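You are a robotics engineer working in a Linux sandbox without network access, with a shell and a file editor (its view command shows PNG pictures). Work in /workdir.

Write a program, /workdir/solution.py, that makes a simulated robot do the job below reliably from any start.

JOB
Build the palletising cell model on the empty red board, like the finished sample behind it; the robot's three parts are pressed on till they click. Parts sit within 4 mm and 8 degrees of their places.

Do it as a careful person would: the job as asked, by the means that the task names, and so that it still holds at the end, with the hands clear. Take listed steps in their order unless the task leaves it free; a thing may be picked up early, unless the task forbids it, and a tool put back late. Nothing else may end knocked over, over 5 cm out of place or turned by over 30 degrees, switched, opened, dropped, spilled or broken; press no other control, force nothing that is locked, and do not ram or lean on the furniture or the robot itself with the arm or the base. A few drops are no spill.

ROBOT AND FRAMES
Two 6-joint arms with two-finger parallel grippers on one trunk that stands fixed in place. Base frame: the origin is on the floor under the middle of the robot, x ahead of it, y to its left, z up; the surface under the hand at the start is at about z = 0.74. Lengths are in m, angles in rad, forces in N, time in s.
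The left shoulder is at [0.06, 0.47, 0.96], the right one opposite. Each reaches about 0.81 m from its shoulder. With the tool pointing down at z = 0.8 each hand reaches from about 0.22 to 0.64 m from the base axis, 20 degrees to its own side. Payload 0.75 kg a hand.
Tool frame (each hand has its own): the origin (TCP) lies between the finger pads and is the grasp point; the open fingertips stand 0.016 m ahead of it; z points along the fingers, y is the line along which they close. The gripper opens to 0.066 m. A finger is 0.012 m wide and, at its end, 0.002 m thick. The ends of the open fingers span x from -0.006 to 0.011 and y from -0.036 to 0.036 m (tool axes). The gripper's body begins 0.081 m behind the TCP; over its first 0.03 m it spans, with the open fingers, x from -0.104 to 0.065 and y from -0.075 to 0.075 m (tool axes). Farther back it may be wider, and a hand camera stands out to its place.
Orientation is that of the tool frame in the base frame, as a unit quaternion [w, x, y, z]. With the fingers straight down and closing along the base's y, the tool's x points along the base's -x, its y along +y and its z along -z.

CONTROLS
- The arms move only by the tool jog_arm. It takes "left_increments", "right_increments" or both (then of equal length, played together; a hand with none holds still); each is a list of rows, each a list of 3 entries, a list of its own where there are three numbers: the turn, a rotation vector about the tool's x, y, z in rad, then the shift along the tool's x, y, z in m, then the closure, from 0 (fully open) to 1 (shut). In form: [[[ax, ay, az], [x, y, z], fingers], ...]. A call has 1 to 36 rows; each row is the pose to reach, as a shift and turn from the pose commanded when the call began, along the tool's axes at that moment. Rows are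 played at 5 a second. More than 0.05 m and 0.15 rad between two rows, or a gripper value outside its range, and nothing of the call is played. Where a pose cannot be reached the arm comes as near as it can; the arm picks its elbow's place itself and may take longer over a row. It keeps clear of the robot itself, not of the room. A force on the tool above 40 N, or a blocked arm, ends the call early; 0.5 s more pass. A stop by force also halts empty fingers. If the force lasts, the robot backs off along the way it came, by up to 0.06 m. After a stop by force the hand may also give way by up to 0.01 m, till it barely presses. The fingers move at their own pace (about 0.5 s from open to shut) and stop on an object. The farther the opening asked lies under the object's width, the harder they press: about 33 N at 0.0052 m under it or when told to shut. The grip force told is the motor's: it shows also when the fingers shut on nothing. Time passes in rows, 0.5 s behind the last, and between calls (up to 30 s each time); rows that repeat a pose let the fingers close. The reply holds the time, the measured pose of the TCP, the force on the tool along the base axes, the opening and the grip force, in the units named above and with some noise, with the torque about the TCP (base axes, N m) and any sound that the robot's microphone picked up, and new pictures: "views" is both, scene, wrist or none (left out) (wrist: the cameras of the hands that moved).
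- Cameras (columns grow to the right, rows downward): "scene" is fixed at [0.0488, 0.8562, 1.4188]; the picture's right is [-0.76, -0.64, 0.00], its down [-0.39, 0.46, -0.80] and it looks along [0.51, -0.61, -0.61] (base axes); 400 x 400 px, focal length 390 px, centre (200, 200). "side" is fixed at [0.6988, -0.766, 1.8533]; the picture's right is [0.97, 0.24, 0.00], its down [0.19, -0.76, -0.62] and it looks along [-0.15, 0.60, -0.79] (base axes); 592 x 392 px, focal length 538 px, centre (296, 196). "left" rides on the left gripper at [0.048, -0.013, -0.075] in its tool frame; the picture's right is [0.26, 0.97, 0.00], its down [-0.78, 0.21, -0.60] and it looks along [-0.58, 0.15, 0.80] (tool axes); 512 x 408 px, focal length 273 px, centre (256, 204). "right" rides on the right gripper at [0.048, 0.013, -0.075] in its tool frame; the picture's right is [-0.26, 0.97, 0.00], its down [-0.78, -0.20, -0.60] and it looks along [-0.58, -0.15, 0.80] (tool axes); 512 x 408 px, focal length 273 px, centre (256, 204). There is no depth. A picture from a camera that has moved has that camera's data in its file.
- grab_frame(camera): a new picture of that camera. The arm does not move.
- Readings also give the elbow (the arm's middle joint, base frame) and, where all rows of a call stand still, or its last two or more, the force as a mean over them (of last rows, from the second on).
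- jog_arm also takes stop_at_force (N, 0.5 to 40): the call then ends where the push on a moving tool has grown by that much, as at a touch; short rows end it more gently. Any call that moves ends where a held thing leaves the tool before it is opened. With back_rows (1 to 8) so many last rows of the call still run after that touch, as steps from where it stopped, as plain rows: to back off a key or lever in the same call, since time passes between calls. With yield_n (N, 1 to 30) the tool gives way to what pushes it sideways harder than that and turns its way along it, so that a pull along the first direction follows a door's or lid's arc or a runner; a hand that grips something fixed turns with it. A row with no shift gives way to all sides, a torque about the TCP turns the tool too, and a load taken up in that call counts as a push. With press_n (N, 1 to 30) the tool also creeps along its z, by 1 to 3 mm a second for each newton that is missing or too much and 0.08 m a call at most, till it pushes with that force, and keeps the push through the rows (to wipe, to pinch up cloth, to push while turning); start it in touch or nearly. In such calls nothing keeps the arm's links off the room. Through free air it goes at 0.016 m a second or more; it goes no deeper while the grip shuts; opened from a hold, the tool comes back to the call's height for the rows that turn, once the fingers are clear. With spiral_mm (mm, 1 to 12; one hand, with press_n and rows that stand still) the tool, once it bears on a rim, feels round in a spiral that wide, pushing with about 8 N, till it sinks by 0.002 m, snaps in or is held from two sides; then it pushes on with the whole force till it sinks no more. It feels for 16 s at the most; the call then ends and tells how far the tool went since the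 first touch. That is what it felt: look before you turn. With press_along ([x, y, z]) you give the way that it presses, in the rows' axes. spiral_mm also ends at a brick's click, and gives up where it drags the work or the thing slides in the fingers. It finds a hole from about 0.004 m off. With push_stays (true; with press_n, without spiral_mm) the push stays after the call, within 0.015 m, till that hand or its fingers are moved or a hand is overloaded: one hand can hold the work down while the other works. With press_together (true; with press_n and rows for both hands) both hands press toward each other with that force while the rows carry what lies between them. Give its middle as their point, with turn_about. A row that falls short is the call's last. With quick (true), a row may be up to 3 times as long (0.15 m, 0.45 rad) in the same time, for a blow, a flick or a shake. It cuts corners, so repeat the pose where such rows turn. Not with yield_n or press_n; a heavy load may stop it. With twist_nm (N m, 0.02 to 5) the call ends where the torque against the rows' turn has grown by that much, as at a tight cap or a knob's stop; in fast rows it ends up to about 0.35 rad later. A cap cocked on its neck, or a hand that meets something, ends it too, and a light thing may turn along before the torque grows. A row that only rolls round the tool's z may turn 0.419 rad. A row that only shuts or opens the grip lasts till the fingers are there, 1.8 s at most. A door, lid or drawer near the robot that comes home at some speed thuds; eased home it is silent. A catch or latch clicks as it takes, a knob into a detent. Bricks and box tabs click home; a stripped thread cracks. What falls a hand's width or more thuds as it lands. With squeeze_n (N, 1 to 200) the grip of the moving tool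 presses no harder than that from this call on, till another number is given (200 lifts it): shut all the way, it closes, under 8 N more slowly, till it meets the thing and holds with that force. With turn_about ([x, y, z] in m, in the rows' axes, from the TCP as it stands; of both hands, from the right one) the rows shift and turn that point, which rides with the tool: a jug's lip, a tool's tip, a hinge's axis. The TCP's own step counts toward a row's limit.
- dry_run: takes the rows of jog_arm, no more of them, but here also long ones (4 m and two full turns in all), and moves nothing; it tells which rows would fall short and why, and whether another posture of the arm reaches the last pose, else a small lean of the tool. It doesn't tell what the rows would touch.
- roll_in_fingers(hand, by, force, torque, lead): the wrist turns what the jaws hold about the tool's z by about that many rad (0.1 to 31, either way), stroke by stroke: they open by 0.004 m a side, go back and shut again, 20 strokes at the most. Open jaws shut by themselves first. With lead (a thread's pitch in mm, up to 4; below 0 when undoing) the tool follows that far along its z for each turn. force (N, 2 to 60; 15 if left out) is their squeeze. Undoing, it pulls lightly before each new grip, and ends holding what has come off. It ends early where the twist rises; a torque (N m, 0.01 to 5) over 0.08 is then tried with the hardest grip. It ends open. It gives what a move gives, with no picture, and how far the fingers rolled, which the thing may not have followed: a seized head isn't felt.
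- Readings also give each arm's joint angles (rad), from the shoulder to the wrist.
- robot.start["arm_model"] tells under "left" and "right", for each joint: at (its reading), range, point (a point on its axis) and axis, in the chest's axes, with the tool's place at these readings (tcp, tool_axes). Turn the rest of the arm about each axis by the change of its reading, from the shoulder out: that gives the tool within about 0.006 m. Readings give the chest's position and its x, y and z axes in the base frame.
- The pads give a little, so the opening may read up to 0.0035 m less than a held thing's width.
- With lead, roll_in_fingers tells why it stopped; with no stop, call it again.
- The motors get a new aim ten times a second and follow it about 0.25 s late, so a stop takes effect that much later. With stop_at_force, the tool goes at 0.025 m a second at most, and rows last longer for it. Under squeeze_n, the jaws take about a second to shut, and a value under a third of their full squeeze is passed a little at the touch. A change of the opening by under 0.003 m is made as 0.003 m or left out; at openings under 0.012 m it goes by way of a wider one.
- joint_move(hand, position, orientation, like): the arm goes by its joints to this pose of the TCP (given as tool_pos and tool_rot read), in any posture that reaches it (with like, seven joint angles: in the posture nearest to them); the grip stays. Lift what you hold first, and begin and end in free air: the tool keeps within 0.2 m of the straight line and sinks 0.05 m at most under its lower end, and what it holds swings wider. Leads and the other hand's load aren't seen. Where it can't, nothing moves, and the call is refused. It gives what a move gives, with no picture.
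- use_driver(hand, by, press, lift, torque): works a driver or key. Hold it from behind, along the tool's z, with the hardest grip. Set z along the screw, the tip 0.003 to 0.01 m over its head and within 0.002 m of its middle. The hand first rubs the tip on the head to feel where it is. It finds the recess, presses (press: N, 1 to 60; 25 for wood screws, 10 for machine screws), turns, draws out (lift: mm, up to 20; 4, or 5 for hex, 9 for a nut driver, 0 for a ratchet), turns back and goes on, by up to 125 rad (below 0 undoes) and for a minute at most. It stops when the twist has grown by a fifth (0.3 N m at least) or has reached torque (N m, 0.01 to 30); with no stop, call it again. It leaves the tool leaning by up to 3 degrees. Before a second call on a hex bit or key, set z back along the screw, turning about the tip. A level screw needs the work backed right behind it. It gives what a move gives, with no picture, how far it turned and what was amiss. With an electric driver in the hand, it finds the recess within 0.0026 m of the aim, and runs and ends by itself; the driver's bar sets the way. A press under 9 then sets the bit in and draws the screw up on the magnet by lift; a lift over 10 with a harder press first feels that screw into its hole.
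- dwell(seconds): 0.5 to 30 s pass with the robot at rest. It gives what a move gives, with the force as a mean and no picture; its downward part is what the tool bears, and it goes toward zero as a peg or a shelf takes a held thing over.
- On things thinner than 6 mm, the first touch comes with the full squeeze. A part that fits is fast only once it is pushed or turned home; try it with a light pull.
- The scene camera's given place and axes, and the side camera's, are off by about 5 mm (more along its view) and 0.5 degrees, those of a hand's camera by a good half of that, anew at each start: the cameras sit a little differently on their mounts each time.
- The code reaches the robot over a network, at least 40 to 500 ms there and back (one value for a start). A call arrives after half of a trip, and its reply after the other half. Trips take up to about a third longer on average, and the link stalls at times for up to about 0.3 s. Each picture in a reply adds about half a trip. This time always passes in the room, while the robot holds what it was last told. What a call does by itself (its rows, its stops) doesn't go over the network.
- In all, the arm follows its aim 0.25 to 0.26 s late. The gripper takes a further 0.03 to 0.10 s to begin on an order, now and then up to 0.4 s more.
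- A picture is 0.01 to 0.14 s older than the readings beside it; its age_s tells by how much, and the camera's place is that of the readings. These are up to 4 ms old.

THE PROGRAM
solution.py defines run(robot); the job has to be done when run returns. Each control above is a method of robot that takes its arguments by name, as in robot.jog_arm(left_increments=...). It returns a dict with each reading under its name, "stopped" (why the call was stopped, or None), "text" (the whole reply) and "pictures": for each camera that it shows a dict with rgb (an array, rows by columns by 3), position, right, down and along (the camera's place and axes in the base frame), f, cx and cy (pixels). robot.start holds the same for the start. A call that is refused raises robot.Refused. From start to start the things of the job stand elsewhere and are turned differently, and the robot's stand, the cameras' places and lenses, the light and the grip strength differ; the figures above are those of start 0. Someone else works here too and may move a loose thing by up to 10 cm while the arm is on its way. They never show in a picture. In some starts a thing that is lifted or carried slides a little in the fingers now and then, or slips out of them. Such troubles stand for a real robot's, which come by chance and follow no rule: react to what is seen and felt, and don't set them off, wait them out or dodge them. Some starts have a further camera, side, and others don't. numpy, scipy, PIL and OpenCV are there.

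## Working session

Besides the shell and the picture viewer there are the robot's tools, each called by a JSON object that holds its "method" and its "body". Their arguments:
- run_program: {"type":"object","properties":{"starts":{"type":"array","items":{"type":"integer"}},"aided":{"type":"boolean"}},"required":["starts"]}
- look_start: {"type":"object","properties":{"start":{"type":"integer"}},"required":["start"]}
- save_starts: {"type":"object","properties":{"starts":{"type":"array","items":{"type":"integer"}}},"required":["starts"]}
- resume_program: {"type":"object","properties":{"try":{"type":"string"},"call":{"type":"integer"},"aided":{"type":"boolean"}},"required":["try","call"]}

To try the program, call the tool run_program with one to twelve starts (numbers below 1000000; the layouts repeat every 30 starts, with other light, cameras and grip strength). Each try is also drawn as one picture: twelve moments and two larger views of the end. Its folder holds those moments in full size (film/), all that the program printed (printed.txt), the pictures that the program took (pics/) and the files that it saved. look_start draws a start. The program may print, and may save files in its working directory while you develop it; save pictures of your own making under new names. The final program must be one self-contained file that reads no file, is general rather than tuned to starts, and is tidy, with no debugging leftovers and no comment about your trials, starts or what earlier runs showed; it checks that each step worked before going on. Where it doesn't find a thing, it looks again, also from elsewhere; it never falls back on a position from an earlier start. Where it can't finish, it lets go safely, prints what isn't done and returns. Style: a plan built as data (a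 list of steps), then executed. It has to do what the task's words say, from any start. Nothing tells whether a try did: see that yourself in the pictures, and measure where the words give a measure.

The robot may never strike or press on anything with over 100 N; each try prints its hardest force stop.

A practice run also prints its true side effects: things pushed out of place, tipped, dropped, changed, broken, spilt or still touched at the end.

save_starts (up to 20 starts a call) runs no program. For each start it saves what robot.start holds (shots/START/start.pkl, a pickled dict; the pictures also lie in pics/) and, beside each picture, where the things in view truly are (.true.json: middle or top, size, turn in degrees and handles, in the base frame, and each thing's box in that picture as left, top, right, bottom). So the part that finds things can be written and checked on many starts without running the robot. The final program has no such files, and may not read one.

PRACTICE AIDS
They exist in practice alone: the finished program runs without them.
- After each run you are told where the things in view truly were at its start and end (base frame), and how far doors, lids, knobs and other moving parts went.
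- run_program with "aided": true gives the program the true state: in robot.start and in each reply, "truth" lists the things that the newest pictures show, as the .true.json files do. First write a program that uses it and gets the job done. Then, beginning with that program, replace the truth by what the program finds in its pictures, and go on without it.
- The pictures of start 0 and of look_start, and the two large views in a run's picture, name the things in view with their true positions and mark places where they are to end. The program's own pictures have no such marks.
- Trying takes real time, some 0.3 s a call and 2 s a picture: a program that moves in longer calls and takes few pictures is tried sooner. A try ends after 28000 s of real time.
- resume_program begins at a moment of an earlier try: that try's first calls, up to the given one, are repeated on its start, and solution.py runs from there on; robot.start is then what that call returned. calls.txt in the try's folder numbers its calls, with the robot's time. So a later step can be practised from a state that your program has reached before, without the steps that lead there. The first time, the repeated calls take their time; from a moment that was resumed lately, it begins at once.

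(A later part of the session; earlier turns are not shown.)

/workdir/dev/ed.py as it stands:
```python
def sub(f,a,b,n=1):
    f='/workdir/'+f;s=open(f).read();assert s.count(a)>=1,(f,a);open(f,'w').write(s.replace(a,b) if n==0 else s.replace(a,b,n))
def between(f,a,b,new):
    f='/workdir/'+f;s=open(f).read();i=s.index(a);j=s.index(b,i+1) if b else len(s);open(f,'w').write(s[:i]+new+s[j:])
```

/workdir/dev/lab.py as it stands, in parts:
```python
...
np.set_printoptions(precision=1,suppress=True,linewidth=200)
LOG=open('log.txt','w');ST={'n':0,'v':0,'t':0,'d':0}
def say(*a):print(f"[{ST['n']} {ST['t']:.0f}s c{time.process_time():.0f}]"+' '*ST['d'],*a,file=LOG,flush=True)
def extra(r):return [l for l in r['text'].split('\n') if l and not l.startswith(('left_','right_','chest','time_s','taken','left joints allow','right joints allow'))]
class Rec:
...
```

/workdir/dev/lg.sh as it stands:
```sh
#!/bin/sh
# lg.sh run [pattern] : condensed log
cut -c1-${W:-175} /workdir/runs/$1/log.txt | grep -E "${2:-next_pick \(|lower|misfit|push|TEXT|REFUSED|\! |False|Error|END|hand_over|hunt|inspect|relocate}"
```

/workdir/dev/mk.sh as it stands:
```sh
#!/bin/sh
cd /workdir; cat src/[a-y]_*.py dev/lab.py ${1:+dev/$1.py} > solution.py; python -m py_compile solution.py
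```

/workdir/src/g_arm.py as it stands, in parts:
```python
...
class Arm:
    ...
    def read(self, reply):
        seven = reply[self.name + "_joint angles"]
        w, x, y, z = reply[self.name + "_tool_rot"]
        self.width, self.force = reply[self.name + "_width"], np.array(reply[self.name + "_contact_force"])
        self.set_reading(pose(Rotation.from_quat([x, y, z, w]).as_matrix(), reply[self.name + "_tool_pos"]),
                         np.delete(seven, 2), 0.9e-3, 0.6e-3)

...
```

View /workdir/runs/021_start54/film.png

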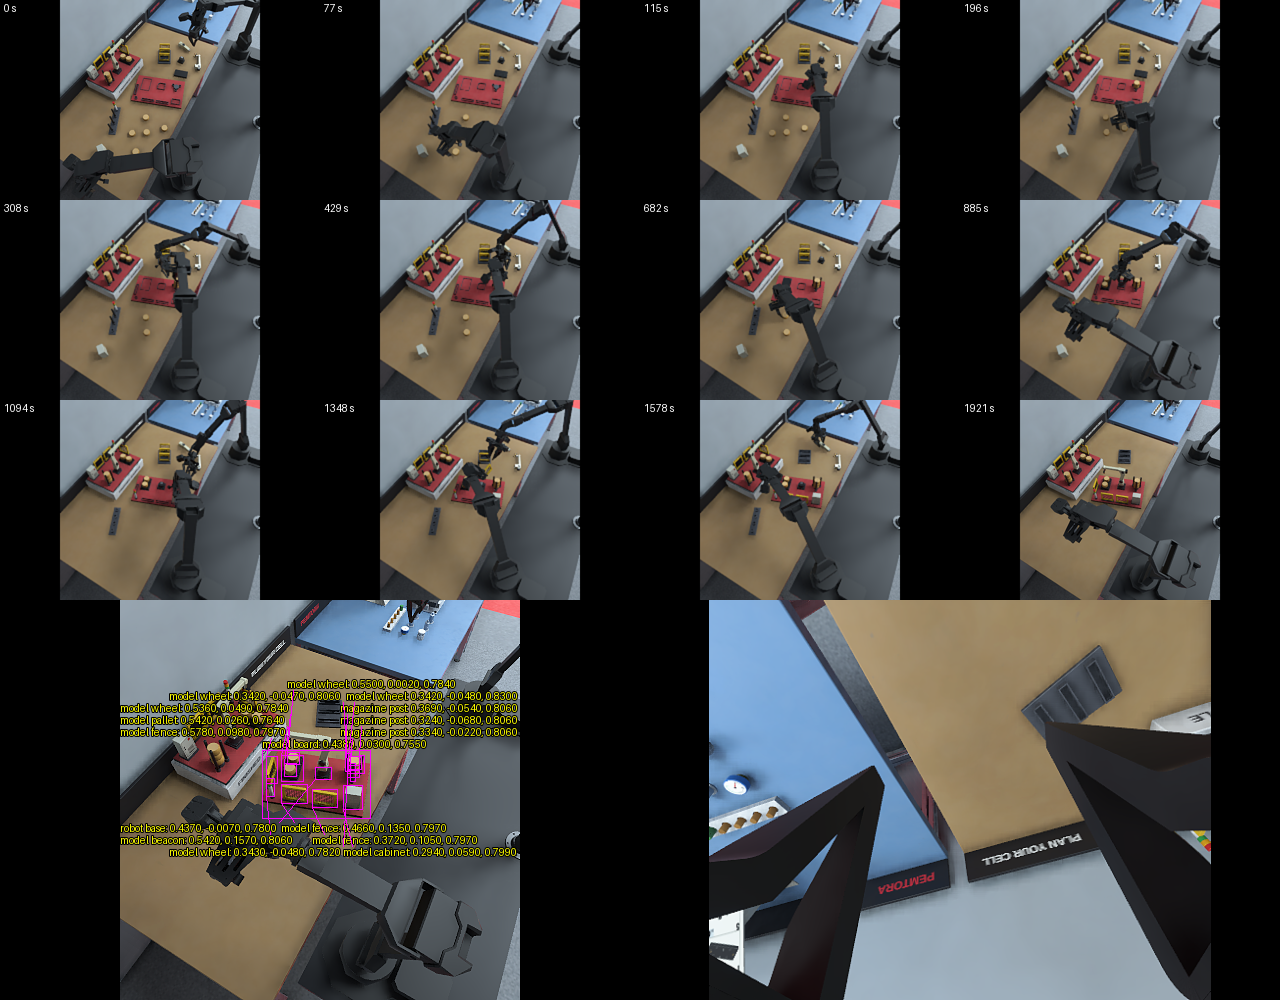

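```bash
cd /workdir; ls runs/021_start54 | grep -v '^v' | head -30; sh dev/lg.sh 021_start54
```

```text
calls.txt
film
film.png
lay.pkl
log.txt
pics
printed.txt
s0026.pkl
s0366.pkl
s0903.pkl
solution.py
[26 51s c21] > hunt
[26 51s c24] < next_pick ('magazine wheel 1', 'wheel@[367.7 469.6 752.1]', np.float64(0.2), 'Put')
[49 118s c26]  lower True depth 0.0 from [ 0.  -0.2  4.9] to [-0.3 -0.1  0.7] F [-10.8  15.2  -0.2] tilt 8
[55 126s c27]  misfit wheel [-2.6  0.4  0.2  0.6 -0.5  0.3] 0.7mm 2.7deg
[55 126s c27] < next_pick ('magazine wheel 2', 'wheel@[449.4 385.7 752.1]', np.float64(0.1), 'Put')
[73 168s c30]  lower True depth 0.0 from [0.1 0.1 5.4] to [ 0.  -0.1  1.1] F [-12.   16.9  -1. ] tilt 8
[79 176s c31]  misfit wheel [-3.7  1.1  0.6  0.  -0.6 -0. ] 0.3mm 3.8deg
[79 176s c31] < next_pick ('magazine wheel 3', 'wheel@[292.  268.4 752. ]', np.float64(0.2), 'Put')
[87 194s c31]  v20 l wheel False 0.35 n41 [0. 0. 0. 0. 0. 0.] 
[99 219s c33]  v22 l wheel False 0.35/0.36 n108 [0. 0. 0. 0. 0. 0.] 
[105 230s c33]  lower True depth 0.0 from [ 1.  -1.8  6. ] to [-0.2 -0.1  0.6] F [-3.8  4.3  0.1] tilt 9
[111 239s c34]  misfit wheel [ 0.4 -1.8 -0.3  0.4  0.1  1.3] 0.7mm 1.8deg
[111 239s c35] < next_pick ('post 1', 'post@[568.7 427.3 798. ]', np.float64(0.3), 'Put')
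[118 256s c37]  v25 l rod rack False 0.36/0.36 n329 [0. 0. 0. 0. 0. 0.] 
[118 256s c37]  > relocate rod rack@[597.4 361.3 751. ]
[118 256s c38]   search rod rack False [0.25, 0, 0.1]  25
[118 256s c38]  < relocate False
[145 314s c41]  lower False depth 14.0 from [-0.1  0.5 19.3] to [ 1.  -1.5 11.1] F [ 5.8 -9.2  3.1] tilt 0
[149 322s c44]  lower False depth 14.0 from [ 0.5 -0.2 18.6] to [ 0.1 -0.6 12.8] F [ 6.4 -9.5  3.6] tilt 0
[159 340s c46]  lower True depth 14.0 from [ 0.6 -0.4 19.4] to [-1.   0.2 -1.6] F [  9.9 -17.7   2.5] tilt 0
[166 348s c47]  misfit post [-0.8  0.2  0.4 -0.8 -1.3 -0.8] 1.1mm 0.8deg
[166 348s c47] < next_pick ('post 2', 'post@[587.9 383.4 798. ]', np.float64(0.9), 'Put')
[202 432s c52]  lower True depth 14.0 from [ 0.5  0.1 19.6] to [-0.8 -1.3 -0.3] F [-4.8  6.3  0.2] tilt 22
[209 440s c55]  misfit post [ 1.2 -0.1 -0.3 -0.5  1.6  0.6] 0.9mm 1.3deg
[209 440s c55] < next_pick ('post 3', 'post@[607.9 340.1 798. ]', np.float64(0.8), 'Put')
[245 520s c59]  lower True depth 14.0 from [-0.6  0.3 19.5] to [-0.3 -0.   1.3] F [ 2.4 -7.2  1.7] tilt 10
[252 528s c62]  misfit post [ 0.3  0.1 -0.4 -0.2 -0.1  0.5] 0.5mm 0.3deg
[252 528s c63] < next_pick ('pallet', 'pallet@[ 379.5 -173.9  747.7]', np.float64(4.9), 'Pass')
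[265 564s c64] > hand_over pallet@[ 379.  -174.3  777.5] pass at [360.  80. 900.] to left pad[ 0. 38. 15.] z[ 0.  -0.6 -0.8] w56 c1.0
[294 639s c69]  lower True depth 5.0 from [ 0.1  0.5 10.6] to [-0.7 -0.6  1.2] F [-7.9  2.6 -0.5] tilt 41
[300 645s c72]  misfit pallet [-0.5 -0.3  0.2 -0.4  0.9  0.2] 1.1mm 0.6deg
[300 645s c72] < next_pick ('pallet wheel 1', 'wheel@[430.4 258.1 751.9]', np.float64(0.5), 'Put')
[331 715s c75]  lower True depth 0.0 from [-1.   0.8  2.3] to [ 0.4 -0.1  2.3] F [-7.5  7.   1.6] tilt 18
[337 723s c76]  misfit wheel [ 0.8 -1.7 -0.1  2.2 -0.4  2.4] 2.4mm 1.9deg
[337 723s c76] < next_pick ('pallet wheel 2', 'wheel@[376.5 342.2 751.9]', np.float64(0.9), 'Put')
[360 774s c78]  lower True depth 0.0 from [0.5 0.1 5. ] to [ 1.8 -1.5  5.1] F [-18.1  13.5   2.4] tilt 33
[366 782s c78]  misfit wheel [ 1.6 -1.7  0.3  1.9 -1.2  3.1] 2.9mm 2.3deg
[366 782s c78] < put False
[366 782s c78] < next_pick ('pallet wheel 2', 'wheel@[565.2   8.8 786.8]', np.float64(1.5), 'Put')
[390 824s c81]  lower True depth 0.0 from [-0.1 -0.4  4.5] to [ 0.9 -0.7  3.7] F [-20.4  15.7   1.1] tilt 30
[396 833s c82]  misfit wheel [ 1.8 -2.1 -0.1  1.6 -0.4  3.4] 2.5mm 2.8deg
[396 833s c82] < next_pick ('base', 'base@[ 430.6 -296.1  763.5]', np.float64(1.1), 'Put')
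[426 896s c87]  v89 r base False 0.35/0.40 n263 [0. 0. 0. 0. 0. 0.] [-34.8 -30.7 -32.8]
[431 908s c87]  lower False depth 10.0 from [ 0.2  0.2 15.7] to [0.5 0.1 3.2] F [ -8.3 -10.6   0.5] tilt 10
[434 910s c90]  v91 r base False 0.33/0.41 n263 [0. 0. 0. 0. 0. 0.] [-34.8 -30.7 -32.8]
[439 923s c91]  lower True depth 10.0 from [ 0.2 -0.4 15.6] to [ 0.5 -0.1  1.8] F [1.5 0.9 2.5] tilt 10
[440 925s c91]   push [ 0.  0. -8.] read [-3.8 -4.2  4.3] moved [-0.  -0.   0.1 -0.5 -0.5 -0. ]
[441 926s c91]   push [ -2.3  -2.5 -16. ] read [11.  12.3 12.9] moved [-0.1  0.  -0.3 -0.1 -0.4  0. ]
[442 928s c91]   push [  5.9   6.7 -22. ] read [-10.6 -12.4  15.7] moved [ 0.1 -0.   0.3  0.5  0.3 -0.2]
[443 929s c91]   TEXT jog_arm ['heard: snap']
[443 929s c91]   push [ -0.5  -0.9 -27. ] read [ 2.4  2.9 17.9] moved [-0.1 -0.  -0.1 -0.2 -0.1 -0.9]
[450 938s c94]  misfit base [-0.2 -1.  -0.2  0.5 -0.2  0.4] 0.2mm 1.0deg
[450 938s c94] < next_pick ('beacon', 'beacon@[626.4 297.3 798.2]', np.float64(0.2), 'Put')
[465 968s c97]  v95 l rod rack False 0.37/0.36 n291 [0. 0. 0. 0. 0. 0.] 
[465 968s c97]  > relocate rod rack@[596.1 362.5 751.1]
[465 968s c98]  < relocate True
[488 1021s c100]  lower True depth 14.0 from [ 0.9 -0.8 20. ] to [ 0.3 -0.1  2.7] F [-13.    7.5  -0.2] tilt 10
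[495 1030s c100]  misfit beacon [ 0.4 -0.7  0.3  1.9 -0.   0.1] 1.3mm 0.8deg
[495 1030s c100] < next_pick ('cabinet', 'cabinet@[531.7 558.9 783.1]', np.float64(0.1), 'Put')
[527 1103s c105]  lower False depth 10.0 from [-0.8  0.3 14.9] to [ 0.1 -0.2  7.6] F [ 0.8 -1.7  8.7] tilt 0
[535 1118s c108]  lower True depth 10.0 from [ 0.2 -0.  14. ] to [ 0.4  0.4 -0.4] F [-1.5  1.4  1.7] tilt 0
[542 1126s c110]  misfit cabinet [ 0.7 -0.6  0.4  0.8  0.8 -0.7] 0.6mm 1.0deg
[542 1126s c110] < next_pick ('fence 1', 'fence@[ 590.5 -323.5  788.9]', np.float64(1.0), 'Put')
[549 1148s c111]  v113 r upper arm False 0.31 n43 [0. 0. 0. 0. 0. 0.] 
[570 1208s c114]  lower False depth 10.0 from [-0.5  0.  15.1] to [ 0.8 -0.5  4.5] F [ -5.8 -17.3  -1.6] tilt 20
[577 1222s c118]  lower False depth 10.0 from [ 0.1  0.2 15. ] to [ 0.7 -0.8  7.3] F [-12.2 -32.8  -2.9] tilt 21
[584 1236s c123]  lower False depth 10.0 from [-0.1  0.1 14.3] to [1.4 1.1 8.1] F [0.8 7.5 3.8] tilt 21
[594 1256s c127]  lower True depth 10.0 from [ 0.8  0.  18.1] to [0.5 0.2 1.3] F [ 9.  29.1  3.9] tilt 21
[601 1264s c130]  misfit fence [-0.1 -0.   0.1  0.1 -0.2  0.4] 0.3mm 0.1deg
[601 1264s c131] < next_pick ('fence 2', 'fence@[ 570.  -278.   788.9]', np.float64(5.6), 'Pass')
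[622 1308s c133] > hand_over fence@[ 571.  -279.4  839.1] pass at [440. -80. 900.] to left pad[34. -0. 75.] z[-0.3  0.  -0.9] w9 c0.2
[623 1308s c133]  REFUSED joint_move it found no way there; nothing moved {'hand': 'right', 'position': [0.5415096283966578, -0.28877290590604765, 0.9852430289843545], 'orient
[663 1400s c138]  lower True depth 10.0 from [-0.2  0.4 14.4] to [ 0.1 -0.2  0.5] F [ 0.6 -0.5  0.3] tilt 20
[670 1408s c140]  misfit fence [-0.3 -0.1  0.2  0.4 -0.2 -0.2] 0.4mm 0.4deg
[670 1408s c141] < next_pick ('fence 3', 'fence@[ 548.3 -232.3  788.9]', np.float64(5.9), 'Pass')
[686 1444s c142] > hand_over fence@[ 546.9 -236.1  835.8] pass at [440.   0. 900.] to left pad[18.  0. 75.] z[-0.3  0.  -0.9] w9 c0.1
[728 1533s c147]  lower False depth 10.0 from [ 0.1 -0.7 16.6] to [-0.2 -0.9  3.1] F [-7.4  4.1 -1.7] tilt 19
[736 1548s c150]  lower True depth 10.0 from [-0.4 -0.1 15.5] to [-0.  -0.6  1.1] F [ 31.2 -16.1   3.8] tilt 19
[743 1556s c153]  misfit fence [ 0.1  0.1 -0.   0.2 -0.3 -0.6] 0.6mm 0.2deg
[743 1556s c154] < next_pick ('upper arm', 'upper arm@[ 463.8 -441.5  757.2]', np.float64(4.4), 'Pass')
[755 1584s c154] > hand_over upper arm@[ 464.9 -442.1  788.5] pass at [440. -80. 900.] to left pad[-2.  0. 66.] z[ 0.5  0.  -0.9] w20 c0.0
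[761 1599s c156]  v153 l upper arm False 0.33/0.33 n164 [0. 0. 0. 0. 0. 0.] 
[776 1636s c160]  v155 l upper arm False 0.24/0.29 n228 [0. 0. 0. 0. 0. 0.] 
[782 1649s c163]  v158 l upper arm False 0.24/0.27 n248 [0. 0. 0. 0. 0. 0.] 
[789 1665s c163]  lower True depth 12.0 from [ 0.1 -1.3 17.5] to [ 0.5 -0.6  3. ] F [-11.5  16.3   2.2] tilt 30
[790 1667s c163]   push [ 0.  0. -8.] read [ 0.4 -1.6  7. ] moved [-0.   0.1 -0.1  0.2  0.2  0.2]
[791 1668s c163]   push [  0.2  -1.  -16. ] read [-7.6 15.4 11. ] moved [ 0.   0.1  0.2 -0.1  0.   0.1]
[792 1670s c163]   TEXT jog_arm ['heard: snap', 'stops so far: 1, the hardest at 40 N', 'stopped in row 4 (left hand): the force on the tool passed its limit at 40 N (the read
[792 1670s c163]   push [ -5.9  11.4 -22. ] read [-10.3  19.2  -7. ] moved [ 0.3  0.5 -0.7 -0.7  0.7 -1.2]
[793 1671s c163]  TEXT jog_arm ['stops so far: 1, the hardest at 40 N']
[794 1672s c163]  TEXT jog_arm ['stops so far: 1, the hardest at 40 N']
[795 1675s c163]  TEXT jog_arm ['stops so far: 1, the hardest at 40 N']
[796 1677s c163]  TEXT jog_arm ['stops so far: 1, the hardest at 40 N']
[797 1678s c163]  TEXT jog_arm ['stops so far: 1, the hardest at 40 N']
[798 1678s c163]  v159 r base False 0.37 n63 [0. 0. 0. 0. 0. 0.] [-34.8 -30.7 -32.8]
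[799 1678s c166]  v160 l base False 0.29 n29 [0. 0. 0. 0. 0. 0.] [-34.8 -30.7 -32.8]
[799 1678s c166]  misfit upper arm [ 0.4 -0.7 -0.4 -0.1 -0.2  0.5] 1.0mm 0.9deg
[799 1678s c166] < next_pick ('forearm', 'forearm@[ 310.9 -330.9  755. ]', np.float64(6.2), 'Pass')
[800 1690s c167]  TEXT jog_arm ['stops so far: 1, the hardest at 40 N']
[801 1691s c167]  TEXT jog_arm ['stops so far: 1, the hardest at 40 N']
[803 1693s c167]  TEXT jog_arm ['stops so far: 1, the hardest at 40 N']
[804 1695s c167]  TEXT jog_arm ['stops so far: 1, the hardest at 40 N']
[805 1698s c167]  TEXT jog_arm ['stops so far: 1, the hardest at 40 N']
[806 1700s c167]  TEXT jog_arm ['stops so far: 1, the hardest at 40 N']
[808 1702s c167]  TEXT jog_arm ['stops so far: 1, the hardest at 40 N']
[809 1704s c167]  TEXT jog_arm ['stops so far: 1, the hardest at 40 N']
[810 1705s c167]  TEXT jog_arm ['stops so far: 1, the hardest at 40 N']
[811 1707s c167]  TEXT jog_arm ['stops so far: 1, the hardest at 40 N']
[812 1709s c167]  TEXT jog_arm ['stops so far: 1, the hardest at 40 N']
[813 1710s c167]  TEXT jog_arm ['stops so far: 1, the hardest at 40 N']
[814 1713s c167]  TEXT jog_arm ['stops so far: 1, the hardest at 40 N']
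[815 1715s c167]  TEXT jog_arm ['stops so far: 1, the hardest at 40 N']
[815 1715s c167] > hand_over forearm@[ 307.2 -331.2  789. ] pass at [360. -80. 900.] to left pad[ 0.   0.  30.3] z[ 0.6  0.  -0.8] w29 c0.0
[816 1723s c167]  TEXT jog_arm ['stops so far: 1, the hardest at 40 N']
[817 1725s c167]  TEXT jog_arm ['stops so far: 1, the hardest at 40 N']
[818 1732s c167]  TEXT jog_arm ['stops so far: 1, the hardest at 40 N']
[820 1741s c169]  TEXT jog_arm ['stops so far: 1, the hardest at 40 N']
[821 1744s c169]  TEXT jog_arm ['stops so far: 1, the hardest at 40 N']
[823 1746s c170]  TEXT jog_arm ['stops so far: 1, the hardest at 40 N']
[824 1748s c170]  TEXT jog_arm ['stops so far: 1, the hardest at 40 N']
[825 1751s c170]  TEXT jog_arm ['stops so far: 1, the hardest at 40 N']
[826 1752s c170]  TEXT jog_arm ['stops so far: 1, the hardest at 40 N']
[827 1754s c170]  TEXT jog_arm ['stops so far: 1, the hardest at 40 N']
[829 1756s c170]  TEXT jog_arm ['stops so far: 1, the hardest at 40 N']
[830 1758s c170]  TEXT jog_arm ['stops so far: 1, the hardest at 40 N']
[831 1760s c170]  TEXT jog_arm ['stops so far: 1, the hardest at 40 N']
[832 1762s c170]  TEXT jog_arm ['stops so far: 1, the hardest at 40 N']
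[833 1763s c170]  TEXT dwell ['stops so far: 1, the hardest at 40 N']
[834 1764s c170]  TEXT jog_arm ['stops so far: 1, the hardest at 40 N']
[835 1767s c170]  TEXT jog_arm ['stops so far: 1, the hardest at 40 N']
[836 1768s c170]  TEXT dwell ['stops so far: 1, the hardest at 40 N']
[837 1775s c171]  TEXT jog_arm ['stops so far: 1, the hardest at 40 N']
[838 1778s c171]  TEXT jog_arm ['stops so far: 1, the hardest at 40 N']
[839 1786s c171]  TEXT jog_arm ['stops so far: 1, the hardest at 40 N']
[840 1787s c171]  TEXT jog_arm ['stops so far: 1, the hardest at 40 N']
[841 1791s c171]  TEXT jog_arm ['stops so far: 1, the hardest at 40 N']
[843 1794s c172]  TEXT jog_arm ['stops so far: 1, the hardest at 40 N']
[844 1797s c172]  TEXT jog_arm ['stops so far: 1, the hardest at 40 N']
[845 1799s c172]  TEXT jog_arm ['stops so far: 1, the hardest at 40 N']
[846 1800s c172]  TEXT jog_arm ['stops so far: 1, the hardest at 40 N']
[847 1802s c172]  TEXT jog_arm ['stops so far: 1, the hardest at 40 N']
[848 1810s c172]  TEXT jog_arm ['stops so far: 1, the hardest at 40 N']
[849 1811s c172]  TEXT jog_arm ['stops so far: 1, the hardest at 40 N']
[853 1815s c174]  TEXT jog_arm ['stops so far: 1, the hardest at 40 N']
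[854 1817s c174]  TEXT jog_arm ['stops so far: 1, the hardest at 40 N']
[855 1819s c174]  TEXT jog_arm ['stops so far: 1, the hardest at 40 N']
[856 1820s c174]  TEXT jog_arm ['stops so far: 1, the hardest at 40 N']
[857 1822s c174]  TEXT jog_arm ['stops so far: 1, the hardest at 40 N']
[858 1824s c174]  TEXT jog_arm ['stops so far: 1, the hardest at 40 N']
[858 1824s c174]  lower False depth 12.0 from [-1.1  1.  13.6] to [ 0.2 -1.1 11.9] F [-0.5  0.6  3.2] tilt 40
[859 1826s c174]  TEXT jog_arm ['stops so far: 1, the hardest at 40 N']
[862 1830s c175]  TEXT jog_arm ['stops so far: 1, the hardest at 40 N']
[863 1831s c175]  TEXT jog_arm ['stops so far: 1, the hardest at 40 N']
[864 1833s c175]  TEXT jog_arm ['stops so far: 1, the hardest at 40 N']
[865 1835s c175]  TEXT jog_arm ['stops so far: 1, the hardest at 40 N']
[866 1837s c175]  TEXT jog_arm ['stops so far: 1, the hardest at 40 N']
[867 1839s c175]  TEXT jog_arm ['stops so far: 1, the hardest at 40 N']
[867 1839s c175]  lower False depth 12.0 from [-0.6  0.3 14.4] to [-0.7 -0.6 12.3] F [-3.3  5.6  0.8] tilt 40
[868 1841s c175]  TEXT jog_arm ['stops so far: 1, the hardest at 40 N']
[871 1844s c176]  TEXT jog_arm ['stops so far: 1, the hardest at 40 N']
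[872 1846s c176]  TEXT jog_arm ['stops so far: 1, the hardest at 40 N']
[873 1848s c176]  TEXT jog_arm ['stops so far: 1, the hardest at 40 N']
[874 1849s c176]  TEXT jog_arm ['stops so far: 1, the hardest at 40 N']
[875 1852s c176]  TEXT jog_arm ['stops so far: 1, the hardest at 40 N']
[876 1855s c176]  TEXT jog_arm ['stops so far: 1, the hardest at 40 N']
[876 1855s c176]  lower False depth 12.0 from [ 0.3 -0.1 16.8] to [-1.3 -1.1  5.4] F [-8.5 15.2 -2.8] tilt 40
[877 1857s c176]  TEXT jog_arm ['stops so far: 1, the hardest at 40 N']
[880 1860s c178]  TEXT jog_arm ['stops so far: 1, the hardest at 40 N']
[881 1863s c178]  TEXT jog_arm ['stops so far: 1, the hardest at 40 N']
[881 1863s c178]  lower False depth 12.0 from [-0.2  0.2 16.5] to [-0.8 -0.8  9.5] F [-3.9  9.5 -1.8] tilt 40
[882 1865s c178]  TEXT jog_arm ['stops so far: 1, the hardest at 40 N']
[885 1868s c179]  TEXT jog_arm ['stops so far: 1, the hardest at 40 N']
[886 1870s c179]  TEXT jog_arm ['stops so far: 1, the hardest at 40 N']
[887 1872s c179]  TEXT jog_arm ['stops so far: 1, the hardest at 40 N']
[888 1874s c179]  TEXT jog_arm ['stops so far: 1, the hardest at 40 N']
[889 1875s c179]  TEXT jog_arm ['stops so far: 1, the hardest at 40 N']
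[890 1878s c179]  TEXT jog_arm ['stops so far: 1, the hardest at 40 N']
[891 1880s c179]  TEXT jog_arm ['stops so far: 1, the hardest at 40 N']
[891 1880s c179]  lower True depth 12.0 from [ 0.1 -0.2 17.8] to [-0.8 -0.9  2.4] F [ 0.1 -2.4  1. ] tilt 41
[892 1882s c179]   TEXT jog_arm ['stops so far: 1, the hardest at 40 N']
[892 1882s c179]   push [ 0.  0. -8.] read [-1.5  4.4  3.3] moved [-0.1 -0.  -0.  -0.3  0.2  0.2]
[893 1883s c179]   TEXT jog_arm ['stops so far: 1, the hardest at 40 N']
[893 1883s c179]   push [ -0.9   2.6 -16. ] read [ 3.  -2.9 12.7] moved [-0.2  0.2 -0.1 -0.4  0.5  0. ]
[894 1884s c179]   TEXT jog_arm ['stops so far: 1, the hardest at 40 N']
[894 1884s c179]   push [  1.2   1.2 -22. ] read [  8.  -20.6  22.7] moved [-0.1  0.4  0.   0.1  0.1 -0. ]
[895 1886s c179]   TEXT jog_arm ['stops so far: 1, the hardest at 40 N']
[895 1886s c179]   push [  7.4 -13.7 -27. ] read [-4.  13.9 22.1] moved [-0.4  0.2  0.1  0.2 -1.4 -0.4]
[896 1887s c179]   TEXT jog_arm ['heard: snap', 'stops so far: 1, the hardest at 40 N']
[896 1887s c179]   push [  5.8  -6.1 -31. ] read [  7.7 -16.7  32.7] moved [-0.1 -0.   0.1  0.4  0.3 -0.9]
[897 1889s c179]  TEXT jog_arm ['stops so far: 1, the hardest at 40 N']
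[898 1890s c179]  TEXT jog_arm ['stops so far: 1, the hardest at 40 N']
[899 1892s c179]  TEXT jog_arm ['stops so far: 1, the hardest at 40 N']
[900 1894s c179]  TEXT jog_arm ['stops so far: 1, the hardest at 40 N']
[901 1896s c179]  TEXT jog_arm ['stops so far: 1, the hardest at 40 N']
[903 1896s c181]  misfit forearm [ 0.2 -0.4  0.2 -0.8 -1.   1.4] 1.7mm 0.5deg
[904 1899s c181] TEXT jog_arm ['stops so far: 1, the hardest at 40 N']
[905 1907s c181] TEXT jog_arm ['stops so far: 1, the hardest at 40 N']
[906 1908s c181] TEXT jog_arm ['stops so far: 1, the hardest at 40 N']
[907 1916s c181] TEXT jog_arm ['stops so far: 1, the hardest at 40 N']
[908 1919s c181] TEXT jog_arm ['stops so far: 1, the hardest at 40 N']
[909 1921s c181] TEXT jog_arm ['stops so far: 1, the hardest at 40 N']
[909 1921s c181] ENDgrep: warning: stray \ before !
```

```bash
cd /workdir
python - <<'E'
exec(open('/workdir/dev/ed.py').read())
sub('dev/lab.py',"'taken','left joints","'taken','stops so far','left joints")
sub('dev/lab.py',"c{time.process_time():.0f}]","c{time.process_time():.0f} w{time.time()-T0:.0f}]")
sub('dev/lab.py',"LOG=open(","T0=time.time();LOG=open(")
sub('dev/lg.sh',"cut -c1-${W:-175} /workdir/runs/$1/log.txt |","grep -v \"'stops so far[^']*'\\]\" /workdir/runs/$1/log.txt | cut -c1-${W:-175} |")
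sub('dev/lg.sh',"\\! ","! ")
E
for r in 41 46 54; do ls -l --time-style=full-iso runs/021_start$r/ | awk '{print $7,$9}' | sort | sed -n '2p;10p;50p;100p;150p;$p'; done; du -sh runs/021_start41; df -h . | tail -1; sh dev/lg.sh 021_start41 | cut -c1-150
```

```text
00:00:00.000000000 calls.txt
00:00:13.632465706 v061.jpg
00:03:52.700799405 v081.pkl
00:06:57.248830784 v103.jpg
00:10:11.969612819 v126.pkl
23:59:28.830945761 v057.jpg
00:00:00.000000000 calls.txt
00:00:19.316889152 v064.jpg
00:02:43.530465281 v085.pkl
00:07:17.188614806 v111.pkl
00:12:06.180479969 v136.jpg
23:59:52.580223093 v060.jpg
00:00:00.000000000 calls.txt
00:00:32.038139210 v066.jpg
00:04:05.793981000 v086.pkl
00:08:57.949598186 v112.jpg
00:14:32.376210897 v139.pkl
23:59:54.851225422 v062.jpg
171M	runs/021_start41
/dev/vda        252G  2.7G   79G   4% /
[24 49s c22] > hunt
[24 49s c24] < next_pick ('magazine wheel 1', 'wheel@[393.6 542.8 752. ]', np.float64(0.6), 'Put')
[51 125s c26]  lower True depth 0.0 from [0.2 0.5 4.6] to [ 0.2 -0.9  2.4] F [-1.6  1.3  2.3] tilt 33
[57 133s c26]  misfit wheel [ 2.4 -0.4 -0.1 -0.5  0.8  2.6] 1.7mm 2.4deg
[57 133s c26] < next_pick ('magazine wheel 2', 'wheel@[401.3 470.7 751.9]', np.float64(0.6), 'Put')
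[83 191s c28]  lower True depth 0.0 from [0.2 0.  4.5] to [ 0.2 -0.2  1.6] F [-26.9  20.2  -0.8] tilt 17
[89 200s c29]  misfit wheel [-0.8 -2.4 -0.3  0.5  0.4  2.2] 1.4mm 2.6deg
[89 200s c29] < next_pick ('magazine wheel 3', 'wheel@[505.  345.8 752. ]', np.float64(0.6), 'Put')
[114 256s c31]  lower True depth 0.0 from [-0.  -0.1  5.5] to [ 0.6 -0.4  3.4] F [ 19.1 -14.1   2.3] tilt 18
[120 265s c32]  misfit wheel [ 0.  -2.4  0.1  0.7  0.2  2.6] 1.6mm 2.4deg
[120 265s c32] < next_pick ('post 1', 'post@[613.4 298.8 798. ]', np.float64(1.7), 'Put')
[153 341s c37]  lower True depth 14.0 from [-0.3  0.  19.2] to [ 0.1 -0.2  0.8] F [15.1 -7.9  0.8] tilt 40
[160 350s c39]  misfit post [ 0.7 -0.5 -0.2  0.3  0.3  0.1] 0.3mm 0.9deg
[160 350s c40] < next_pick ('post 2', 'post@[617.7 346.7 797.8]', np.float64(1.4), 'Put')
[196 434s c44]  lower False depth 14.0 from [ 0.1 -0.3 19.2] to [0.7 0.2 3.3] F [-9.6 12.5 -0.2] tilt 40
[206 453s c46]  lower True depth 14.0 from [-1.  -0.2 15.8] to [-0.7  0.6 -0.2] F [-11.9  16.5  -1.5] tilt 40
[213 462s c48]  misfit post [ 0.1 -0.   0.1 -0.2  0.3  0.2] 0.3mm 0.1deg
[213 462s c48] < next_pick ('post 3', 'post@[620.8 394.  797.8]', np.float64(1.1), 'Put')
[223 489s c50]  v47 l rod rack False 0.32/0.37 n235 [0. 0. 0. 0. 0. 0.] 
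[223 489s c50]  > relocate rod rack@[614.9 322.9 750.9]
[223 489s c51]  < relocate True
[247 545s c55]  lower True depth 14.0 from [-0.2 -0.1 18.8] to [-0.5  0.5  1.2] F [-5.8  4.4 -0.2] tilt 20
[254 553s c58]  misfit post [-0.2 -0.4 -0.4  0.4  0.4  0.7] 0.7mm 0.5deg
[254 553s c58] < next_pick ('pallet', 'pallet@[ 394.7 -181.   747.7]', np.float64(1.0), 'Put')
[287 630s c61]  lower True depth 5.0 from [0.1 0.1 9.9] to [0.3 0.4 1.1] F [2.3 3.7 0.2] tilt 20
[293 636s c65]  misfit pallet [1.1 0.1 0.3 0.3 0.5 0.5] 0.6mm 1.2deg
[293 636s c65] < next_pick ('pallet wheel 1', 'wheel@[578.3 493.5 751.9]', np.float64(0.0), 'Put')
[322 703s c67]  lower True depth 0.0 from [-0.5  0.4  4.5] to [ 0.3 -0.   1.5] F [ 1.2 -2.2  1.8] tilt 2
[328 711s c68]  misfit wheel [1.5 0.7 0.4 0.3 0.2 1.8] 1.2mm 1.7deg
[328 711s c68] < next_pick ('pallet wheel 2', 'wheel@[735.9 424.3 752.1]', np.float64(0.9), 'Put')
[357 777s c71]  lower True depth 0.0 from [0.3 0.4 5.5] to [ 0.5 -0.8  2.5] F [-3.5  4.5  2.3] tilt 31
[363 786s c72]  misfit wheel [-0.2  2.6 -0.3  0.4 -0.9  2.9] 2.2mm 2.6deg
[363 786s c72] < next_pick ('base', 'base@[ 295.5 -236.9  763.4]', np.float64(2.4), 'Put')
[366 795s c72]  v74 r base False 0.00/0.03 n173 [0. 0. 0. 0. 0. 0.] [-36.4 -66.1 -39.8]
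[366 795s c72]  > relocate base@[ 295.5 -236.9  763.4]
[366 795s c73]   search base False [0.28]  74
[366 795s c73]  < relocate False
[366 795s c73] ! pick Trouble('the base is not where it was')
[367 798s c73]  > hunt
[370 803s c74] < next_pick ('base', 'base@[ 254.7 -293.4  763.4]', np.float64(2.3), 'Put')
[398 867s c77]  lower True depth 0.0 from [0.7 2.4 6.7] to [ 0.3 -0.3  0.5] F [ -7.2 -11.1  -0.4] tilt 11
[404 876s c78]  misfit base [ 0.2  0.5 -0.  -0.3 -0.1  0.7] 0.5mm 0.6deg
[404 876s c78] < next_pick ('base', 'base@[405.   14.8 780.3]', np.float64(0.2), 'Put')
[431 946s c83]  lower False depth 10.0 from [-0.3 -0.1 14.6] to [ 0.4 -0.2  3.3] F [-7.1  7.1  0.6] tilt 1
[434 949s c86]  v88 l base False 0.34/0.36 n240 [0. 0. 0. 0. 0. 0.] [-30.2 -31.1 -25.5]
[438 960s c86]  lower True depth 10.0 from [-0.2 -0.1 15.6] to [-0.5 -0.4  2.2] F [-3.1  1.3  1.5] tilt 1
[439 962s c86]   push [ 0.  0. -8.] read [-7.5  7.3  4.1] moved [ 0.  -0.  -0.   0.  -0.2 -0.1]
[440 963s c86]   push [ -4.5   4.4 -16. ] read [ 0.7 -0.6 11.3] moved [ 0.2  0.1 -0.  -0.4  0.5 -0.2]
[441 965s c86]   push [ -5.6   5.5 -22. ] read [ 6.  -5.8 17.4] moved [-0.1 -0.   0.   0.1  0.  -0.2]
[442 966s c86]   push [ -2.5   2.5 -27. ] read [ 6.  -6.  21.7] moved [ 0.  -0.   0.1 -0.  -0.1 -0.1]
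[443 968s c86]   TEXT jog_arm ['heard: snap']
[443 968s c86]   push [  1.3  -1.2 -31. ] read [ 2.6 -2.9 25.9] moved [-0.1 -0.1 -0.1  0.3 -0.1 -1.3]
[450 976s c90]  v90 l base False 0.37/0.38 n178 [0. 0. 0. 0. 0. 0.] [-30.2 -31.1 -25.5]
[450 976s c90]  > relocate base@[461.7  74.9 780. ]
[450 976s c90]   search base False [0.25]  90
[450 976s c90]  < relocate False
[450 976s c90] ! put Trouble('the base is not where it was')
[450 976s c90]  > hunt
[454 993s c92]   search base False [0.29, 0, 0, 0, 0, 0, 0, 0]  91
[457 1007s c93] < next_pick ('base', 'base@[461.9  74.8 779.4]', np.float64(0.2), 'Put')
[457 1007s c93] > inspect base@[461.9  74.8 779.4]
[460 1020s c94]  v93 l base False 0.37/0.38 n135 [0. 0. 0. 0. 0. 0.] [-23.7 -15.6 -23.5]
[460 1020s c94]  > relocate base@[462.   74.8 779.4]
[460 1020s c95]   search base False [0.27, 0, 0, 0, 0.27, 0, 0]  93
[460 1020s c95]  < relocate False
[460 1020s c95] ! inspect Trouble('the base is not where it was')
[460 1020s c95]  > hunt
[463 1027s c96] < next_pick ('base', 'base@[462.1  74.5 779.4]', np.float64(0.2), 'Put')
[463 1027s c96] > inspect base@[462.1  74.5 779.4]
[465 1030s c97]  v95 l base False 0.36/0.37 n136 [0. 0. 0. 0. 0. 0.] [-27.7 -17.5 -20.1]
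[465 1030s c97]  > relocate base@[462.1  74.5 779.4]
[465 1030s c98]   search base False [0.25, 0, 0, 0.03, 0.26]  95
[465 1030s c98]  < relocate False
[465 1030s c98] ! inspect Trouble('the base is not where it was')
[465 1030s c98]  > hunt
[468 1037s c99] < next_pick ('base', 'base@[462.   74.3 779.4]', np.float64(0.2), 'Put')
[468 1037s c99] > inspect base@[462.   74.3 779.4]
[470 1041s c100]  v97 l base False 0.34/0.35 n135 [0. 0. 0. 0. 0. 0.] [-20.3 -19.6 -18.1]
[470 1041s c100]  > relocate base@[462.   74.3 779.4]
[470 1041s c101]   search base False [0.25, 0, 0, 0, 0.25, 0]  97
[470 1041s c101]  < relocate False
[470 1041s c101] ! inspect Trouble('the base is not where it was')
[470 1041s c101]  > hunt
[473 1047s c102] < next_pick ('base', 'base@[461.9  74.  779.4]', np.float64(0.2), 'Put')
[473 1047s c102] > inspect base@[461.9  74.  779.4]
[475 1051s c103]  v99 l base False 0.34/0.37 n131 [0. 0. 0. 0. 0. 0.] [-18.  -18.3 -16. ]
[475 1051s c103]  > relocate base@[461.9  74.  779.4]
[475 1051s c104]   search base False [0.27, 0, 0, 0, 0.27, 0, 0]  99
[475 1051s c104]  < relocate False
[475 1051s c104] ! inspect Trouble('the base is not where it was')
[475 1051s c104]  > hunt
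[478 1058s c105] < next_pick ('base', 'base@[462.   74.2 779.4]', np.float64(0.2), 'Put')
[478 1058s c105] > inspect base@[462.   74.2 779.4]
[480 1061s c106]  v101 l base False 0.36/0.37 n135 [0. 0. 0. 0. 0. 0.] [-23.9 -21.7 -20. ]
[480 1061s c106]  > relocate base@[462.   74.2 779.4]
[480 1061s c107]   search base False [0.26, 0, 0, 0, 0.26, 0, 0]  101
[480 1061s c107]  < relocate False
[480 1061s c107] ! inspect Trouble('the base is not where it was')
[480 1061s c107]  > hunt
[483 1068s c108] < next_pick ('base', 'base@[462.   74.1 779.4]', np.float64(0.2), 'Put')
[483 1068s c108] > inspect base@[462.   74.1 779.4]
[485 1071s c109]  v103 l base False 0.36/0.36 n135 [0. 0. 0. 0. 0. 0.] [-19.4 -18.5 -18.5]
[485 1071s c109]  > relocate base@[462.   74.1 779.4]
[485 1071s c110]   search base False [0.26, 0, 0, 0, 0.26, 0]  103
[485 1071s c110]  < relocate False
[485 1071s c110] ! inspect Trouble('the base is not where it was')
[485 1071s c110]  > hunt
[488 1078s c111] < next_pick ('base', 'base@[462.   74.2 779.4]', np.float64(0.2), 'Put')
[488 1078s c111] > inspect base@[462.   74.2 779.4]
[490 1081s c112]  v105 l base False 0.34/0.37 n136 [0. 0. 0. 0. 0. 0.] [-21.2 -16.7 -17.6]
[490 1081s c112]  > relocate base@[462.   74.2 779.4]
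[490 1081s c113]   search base False [0.26, 0, 0, 0, 0.25]  105
[490 1081s c113]  < relocate False
[490 1081s c113] ! inspect Trouble('the base is not where it was')
[490 1081s c113]  > hunt
[493 1088s c114] < next_pick ('base', 'base@[462.   74.1 779.4]', np.float64(0.2), 'Put')
[493 1088s c114] > inspect base@[462.   74.1 779.4]
[495 1091s c115]  v107 l base False 0.33/0.36 n133 [0. 0. 0. 0. 0. 0.] [-19.2 -19.7 -16.9]
[495 1091s c115]  > relocate base@[462.   74.1 779.4]
[495 1091s c116]   search base False [0.26, 0, 0, 0, 0.25, 0]  107
[495 1091s c116]  < relocate False
[495 1091s c116] ! inspect Trouble('the base is not where it was')
[495 1091s c116]  > hunt
[498 1098s c117] < next_pick ('base', 'base@[462.1  74.3 779.4]', np.float64(0.2), 'Put')
[498 1098s c117] > inspect base@[462.1  74.3 779.4]
[500 1101s c118]  v109 l base False 0.33/0.34 n135 [0. 0. 0. 0. 0. 0.] [-24.2 -21.1 -21.5]
[500 1101s c118]  > relocate base@[462.1  74.3 779.4]
[500 1101s c119]   search base False [0.25, 0, 0, 0, 0.25]  109
[500 1101s c119]  < relocate False
[500 1101s c119] ! inspect Trouble('the base is not where it was')
[500 1101s c119]  > hunt
[503 1108s c120] < next_pick ('base', 'base@[462.   74.  779.4]', np.float64(0.2), 'Put')
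[503 1108s c120] > inspect base@[462.   74.  779.4]
[505 1112s c121]  v111 l base False 0.36/0.38 n132 [0. 0. 0. 0. 0. 0.] [-17.8 -19.3 -17.2]
[505 1112s c121]  > relocate base@[462.   74.  779.4]
[505 1112s c122]   search base False [0.27, 0, 0, 0, 0.27]  111
[505 1112s c122]  < relocate False
[505 1112s c122] ! inspect Trouble('the base is not where it was')
[505 1112s c122]  > hunt
[508 1118s c123] < next_pick ('base', 'base@[462.1  74.1 779.4]', np.float64(0.2), 'Put')
[508 1118s c123] > inspect base@[462.1  74.1 779.4]
[510 1122s c124]  v113 l base False 0.34/0.36 n135 [0. 0. 0. 0. 0. 0.] [-18.8 -18.4 -15.7]
[510 1122s c124]  > relocate base@[462.1  74.1 779.4]
[510 1122s c125]   search base False [0.27, 0, 0, 0, 0.27, 0, 0]  113
[510 1122s c125]  < relocate False
[510 1122s c125] ! inspect Trouble('the base is not where it was')
[510 1122s c125]  > hunt
[513 1128s c126]   search base False [0.3, 0, 0]  114
[515 1136s c128] < next_pick ('beacon', 'beacon@[608.5 250.1 798. ]', np.float64(0.1), 'Put')
[543 1204s c132]  lower True depth 14.0 from [-0.2 -0.6 20.6] to [-0.7  0.6 -0.1] F [ 12.8 -25.7   2.9] tilt 9
[550 1213s c135]  misfit beacon [ 0.1  0.1 -0.3 -0.3  0.6  0.5] 0.6mm 0.2deg
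[550 1213s c136] < next_pick ('cabinet', 'cabinet@[294.5 276.  782.9]', np.float64(2.7), 'Put')
[575 1276s c139]  lower True depth 0.0 from [-0.5 -0.   5.4] to [ 0.7 -1.2  2.4] F [ 11.3 -15.9   2.4] tilt 0
[581 1285s c140]  misfit cabinet [ 0.1 -0.2 -0.1  0.8 -1.7 -0.6] 1.9mm 0.3deg
[581 1285s c140] < next_pick ('cabinet', 'cabinet@[405.7  13.2 798.4]', np.float64(0.9), 'Put')
[607 1353s c144]  lower True depth 10.0 from [-0.1  0.3 14.1] to [ 0.5 -0.2  1.9] F [-18.2 -13.6  -0.8] tilt 20
[614 1362s c146]  misfit cabinet [-0.1 -0.3  0.1 -0.1  0.2 -1.2] 0.8mm 0.3deg
[614 1362s c146] < next_pick ('fence 1', 'fence@[ 570.8 -280.1  789. ]', np.float64(0.0), 'Put')
[644 1436s c151]  lower True depth 10.0 from [-0.7  0.9 15. ] to [0.2 0.8 2. ] F [-22.6 -23.9  -3.2] tilt 1
[651 1444s c154]  misfit fence [-0.5  0.1 -0.1 -0.1 -0.6  0.1] 0.2mm 0.5deg
[651 1444s c154] < next_pick ('fence 2', 'fence@[ 570.2 -230.2  788.8]', np.float64(0.0), 'Put')
[681 1514s c158]  lower True depth 10.0 from [ 0.3 -0.2 14.1] to [ 0.1 -0.6  0.7] F [0.9 3.  1.4] tilt 0
[687 1522s c159]  v151 l fence False 0.37/0.39 n184 [0. 0. 0. 0. 0. 0.] 
[687 1522s c159]  > relocate fence@[360.1 -27.3 797.6]
[687 1522s c159]   search fence False [0.15, 0.0]  151
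[687 1522s c159]  < relocate False
[687 1522s c159] ! put Trouble('the fence is not where it was')
[687 1522s c159]  > hunt
[690 1528s c160] < next_pick ('fence 2', 'fence@[334.9 -19.2 797. ]', np.float64(0.1), 'Put')
[692 1531s c161]  v153 r fence False 0.29/0.31 n145 [0. 0. 0. 0. 0. 0.] 
[692 1531s c161]  > relocate fence@[335.  -19.3 797. ]
[692 1531s c161]  < relocate True
[692 1531s c161] ! pick Trouble('the fence has moved')
[692 1531s c162] < next_pick ('fence 2', 'fence@[359.9 -26.3 796.9]', np.float64(0.1), 'Put')
[717 1575s c166]  lower True depth 10.0 from [ 0.4  0.2 15. ] to [-0.4  0.6  2.1] F [0.7 2.8 1.2] tilt 1
[724 1584s c168]  misfit fence [-0.2 -0.3  0.2  0.3  0.4  0.1] 0.5mm 0.4deg
[724 1584s c168] < next_pick ('fence 3', 'fence@[ 568.3 -180.   788.6]', np.float64(0.1), 'Put')
[755 1652s c171]  lower True depth 10.0 from [ 0.5  1.4 16.7] to [-0.1 -0.4  0.4] F [ -9.5 -21.   -3.7] tilt 1
[762 1660s c174]  misfit fence [-0.1  0.1 -0.1 -0.6 -0.3 -0.2] 0.6mm 0.2deg
[766 1680s c174] END
```

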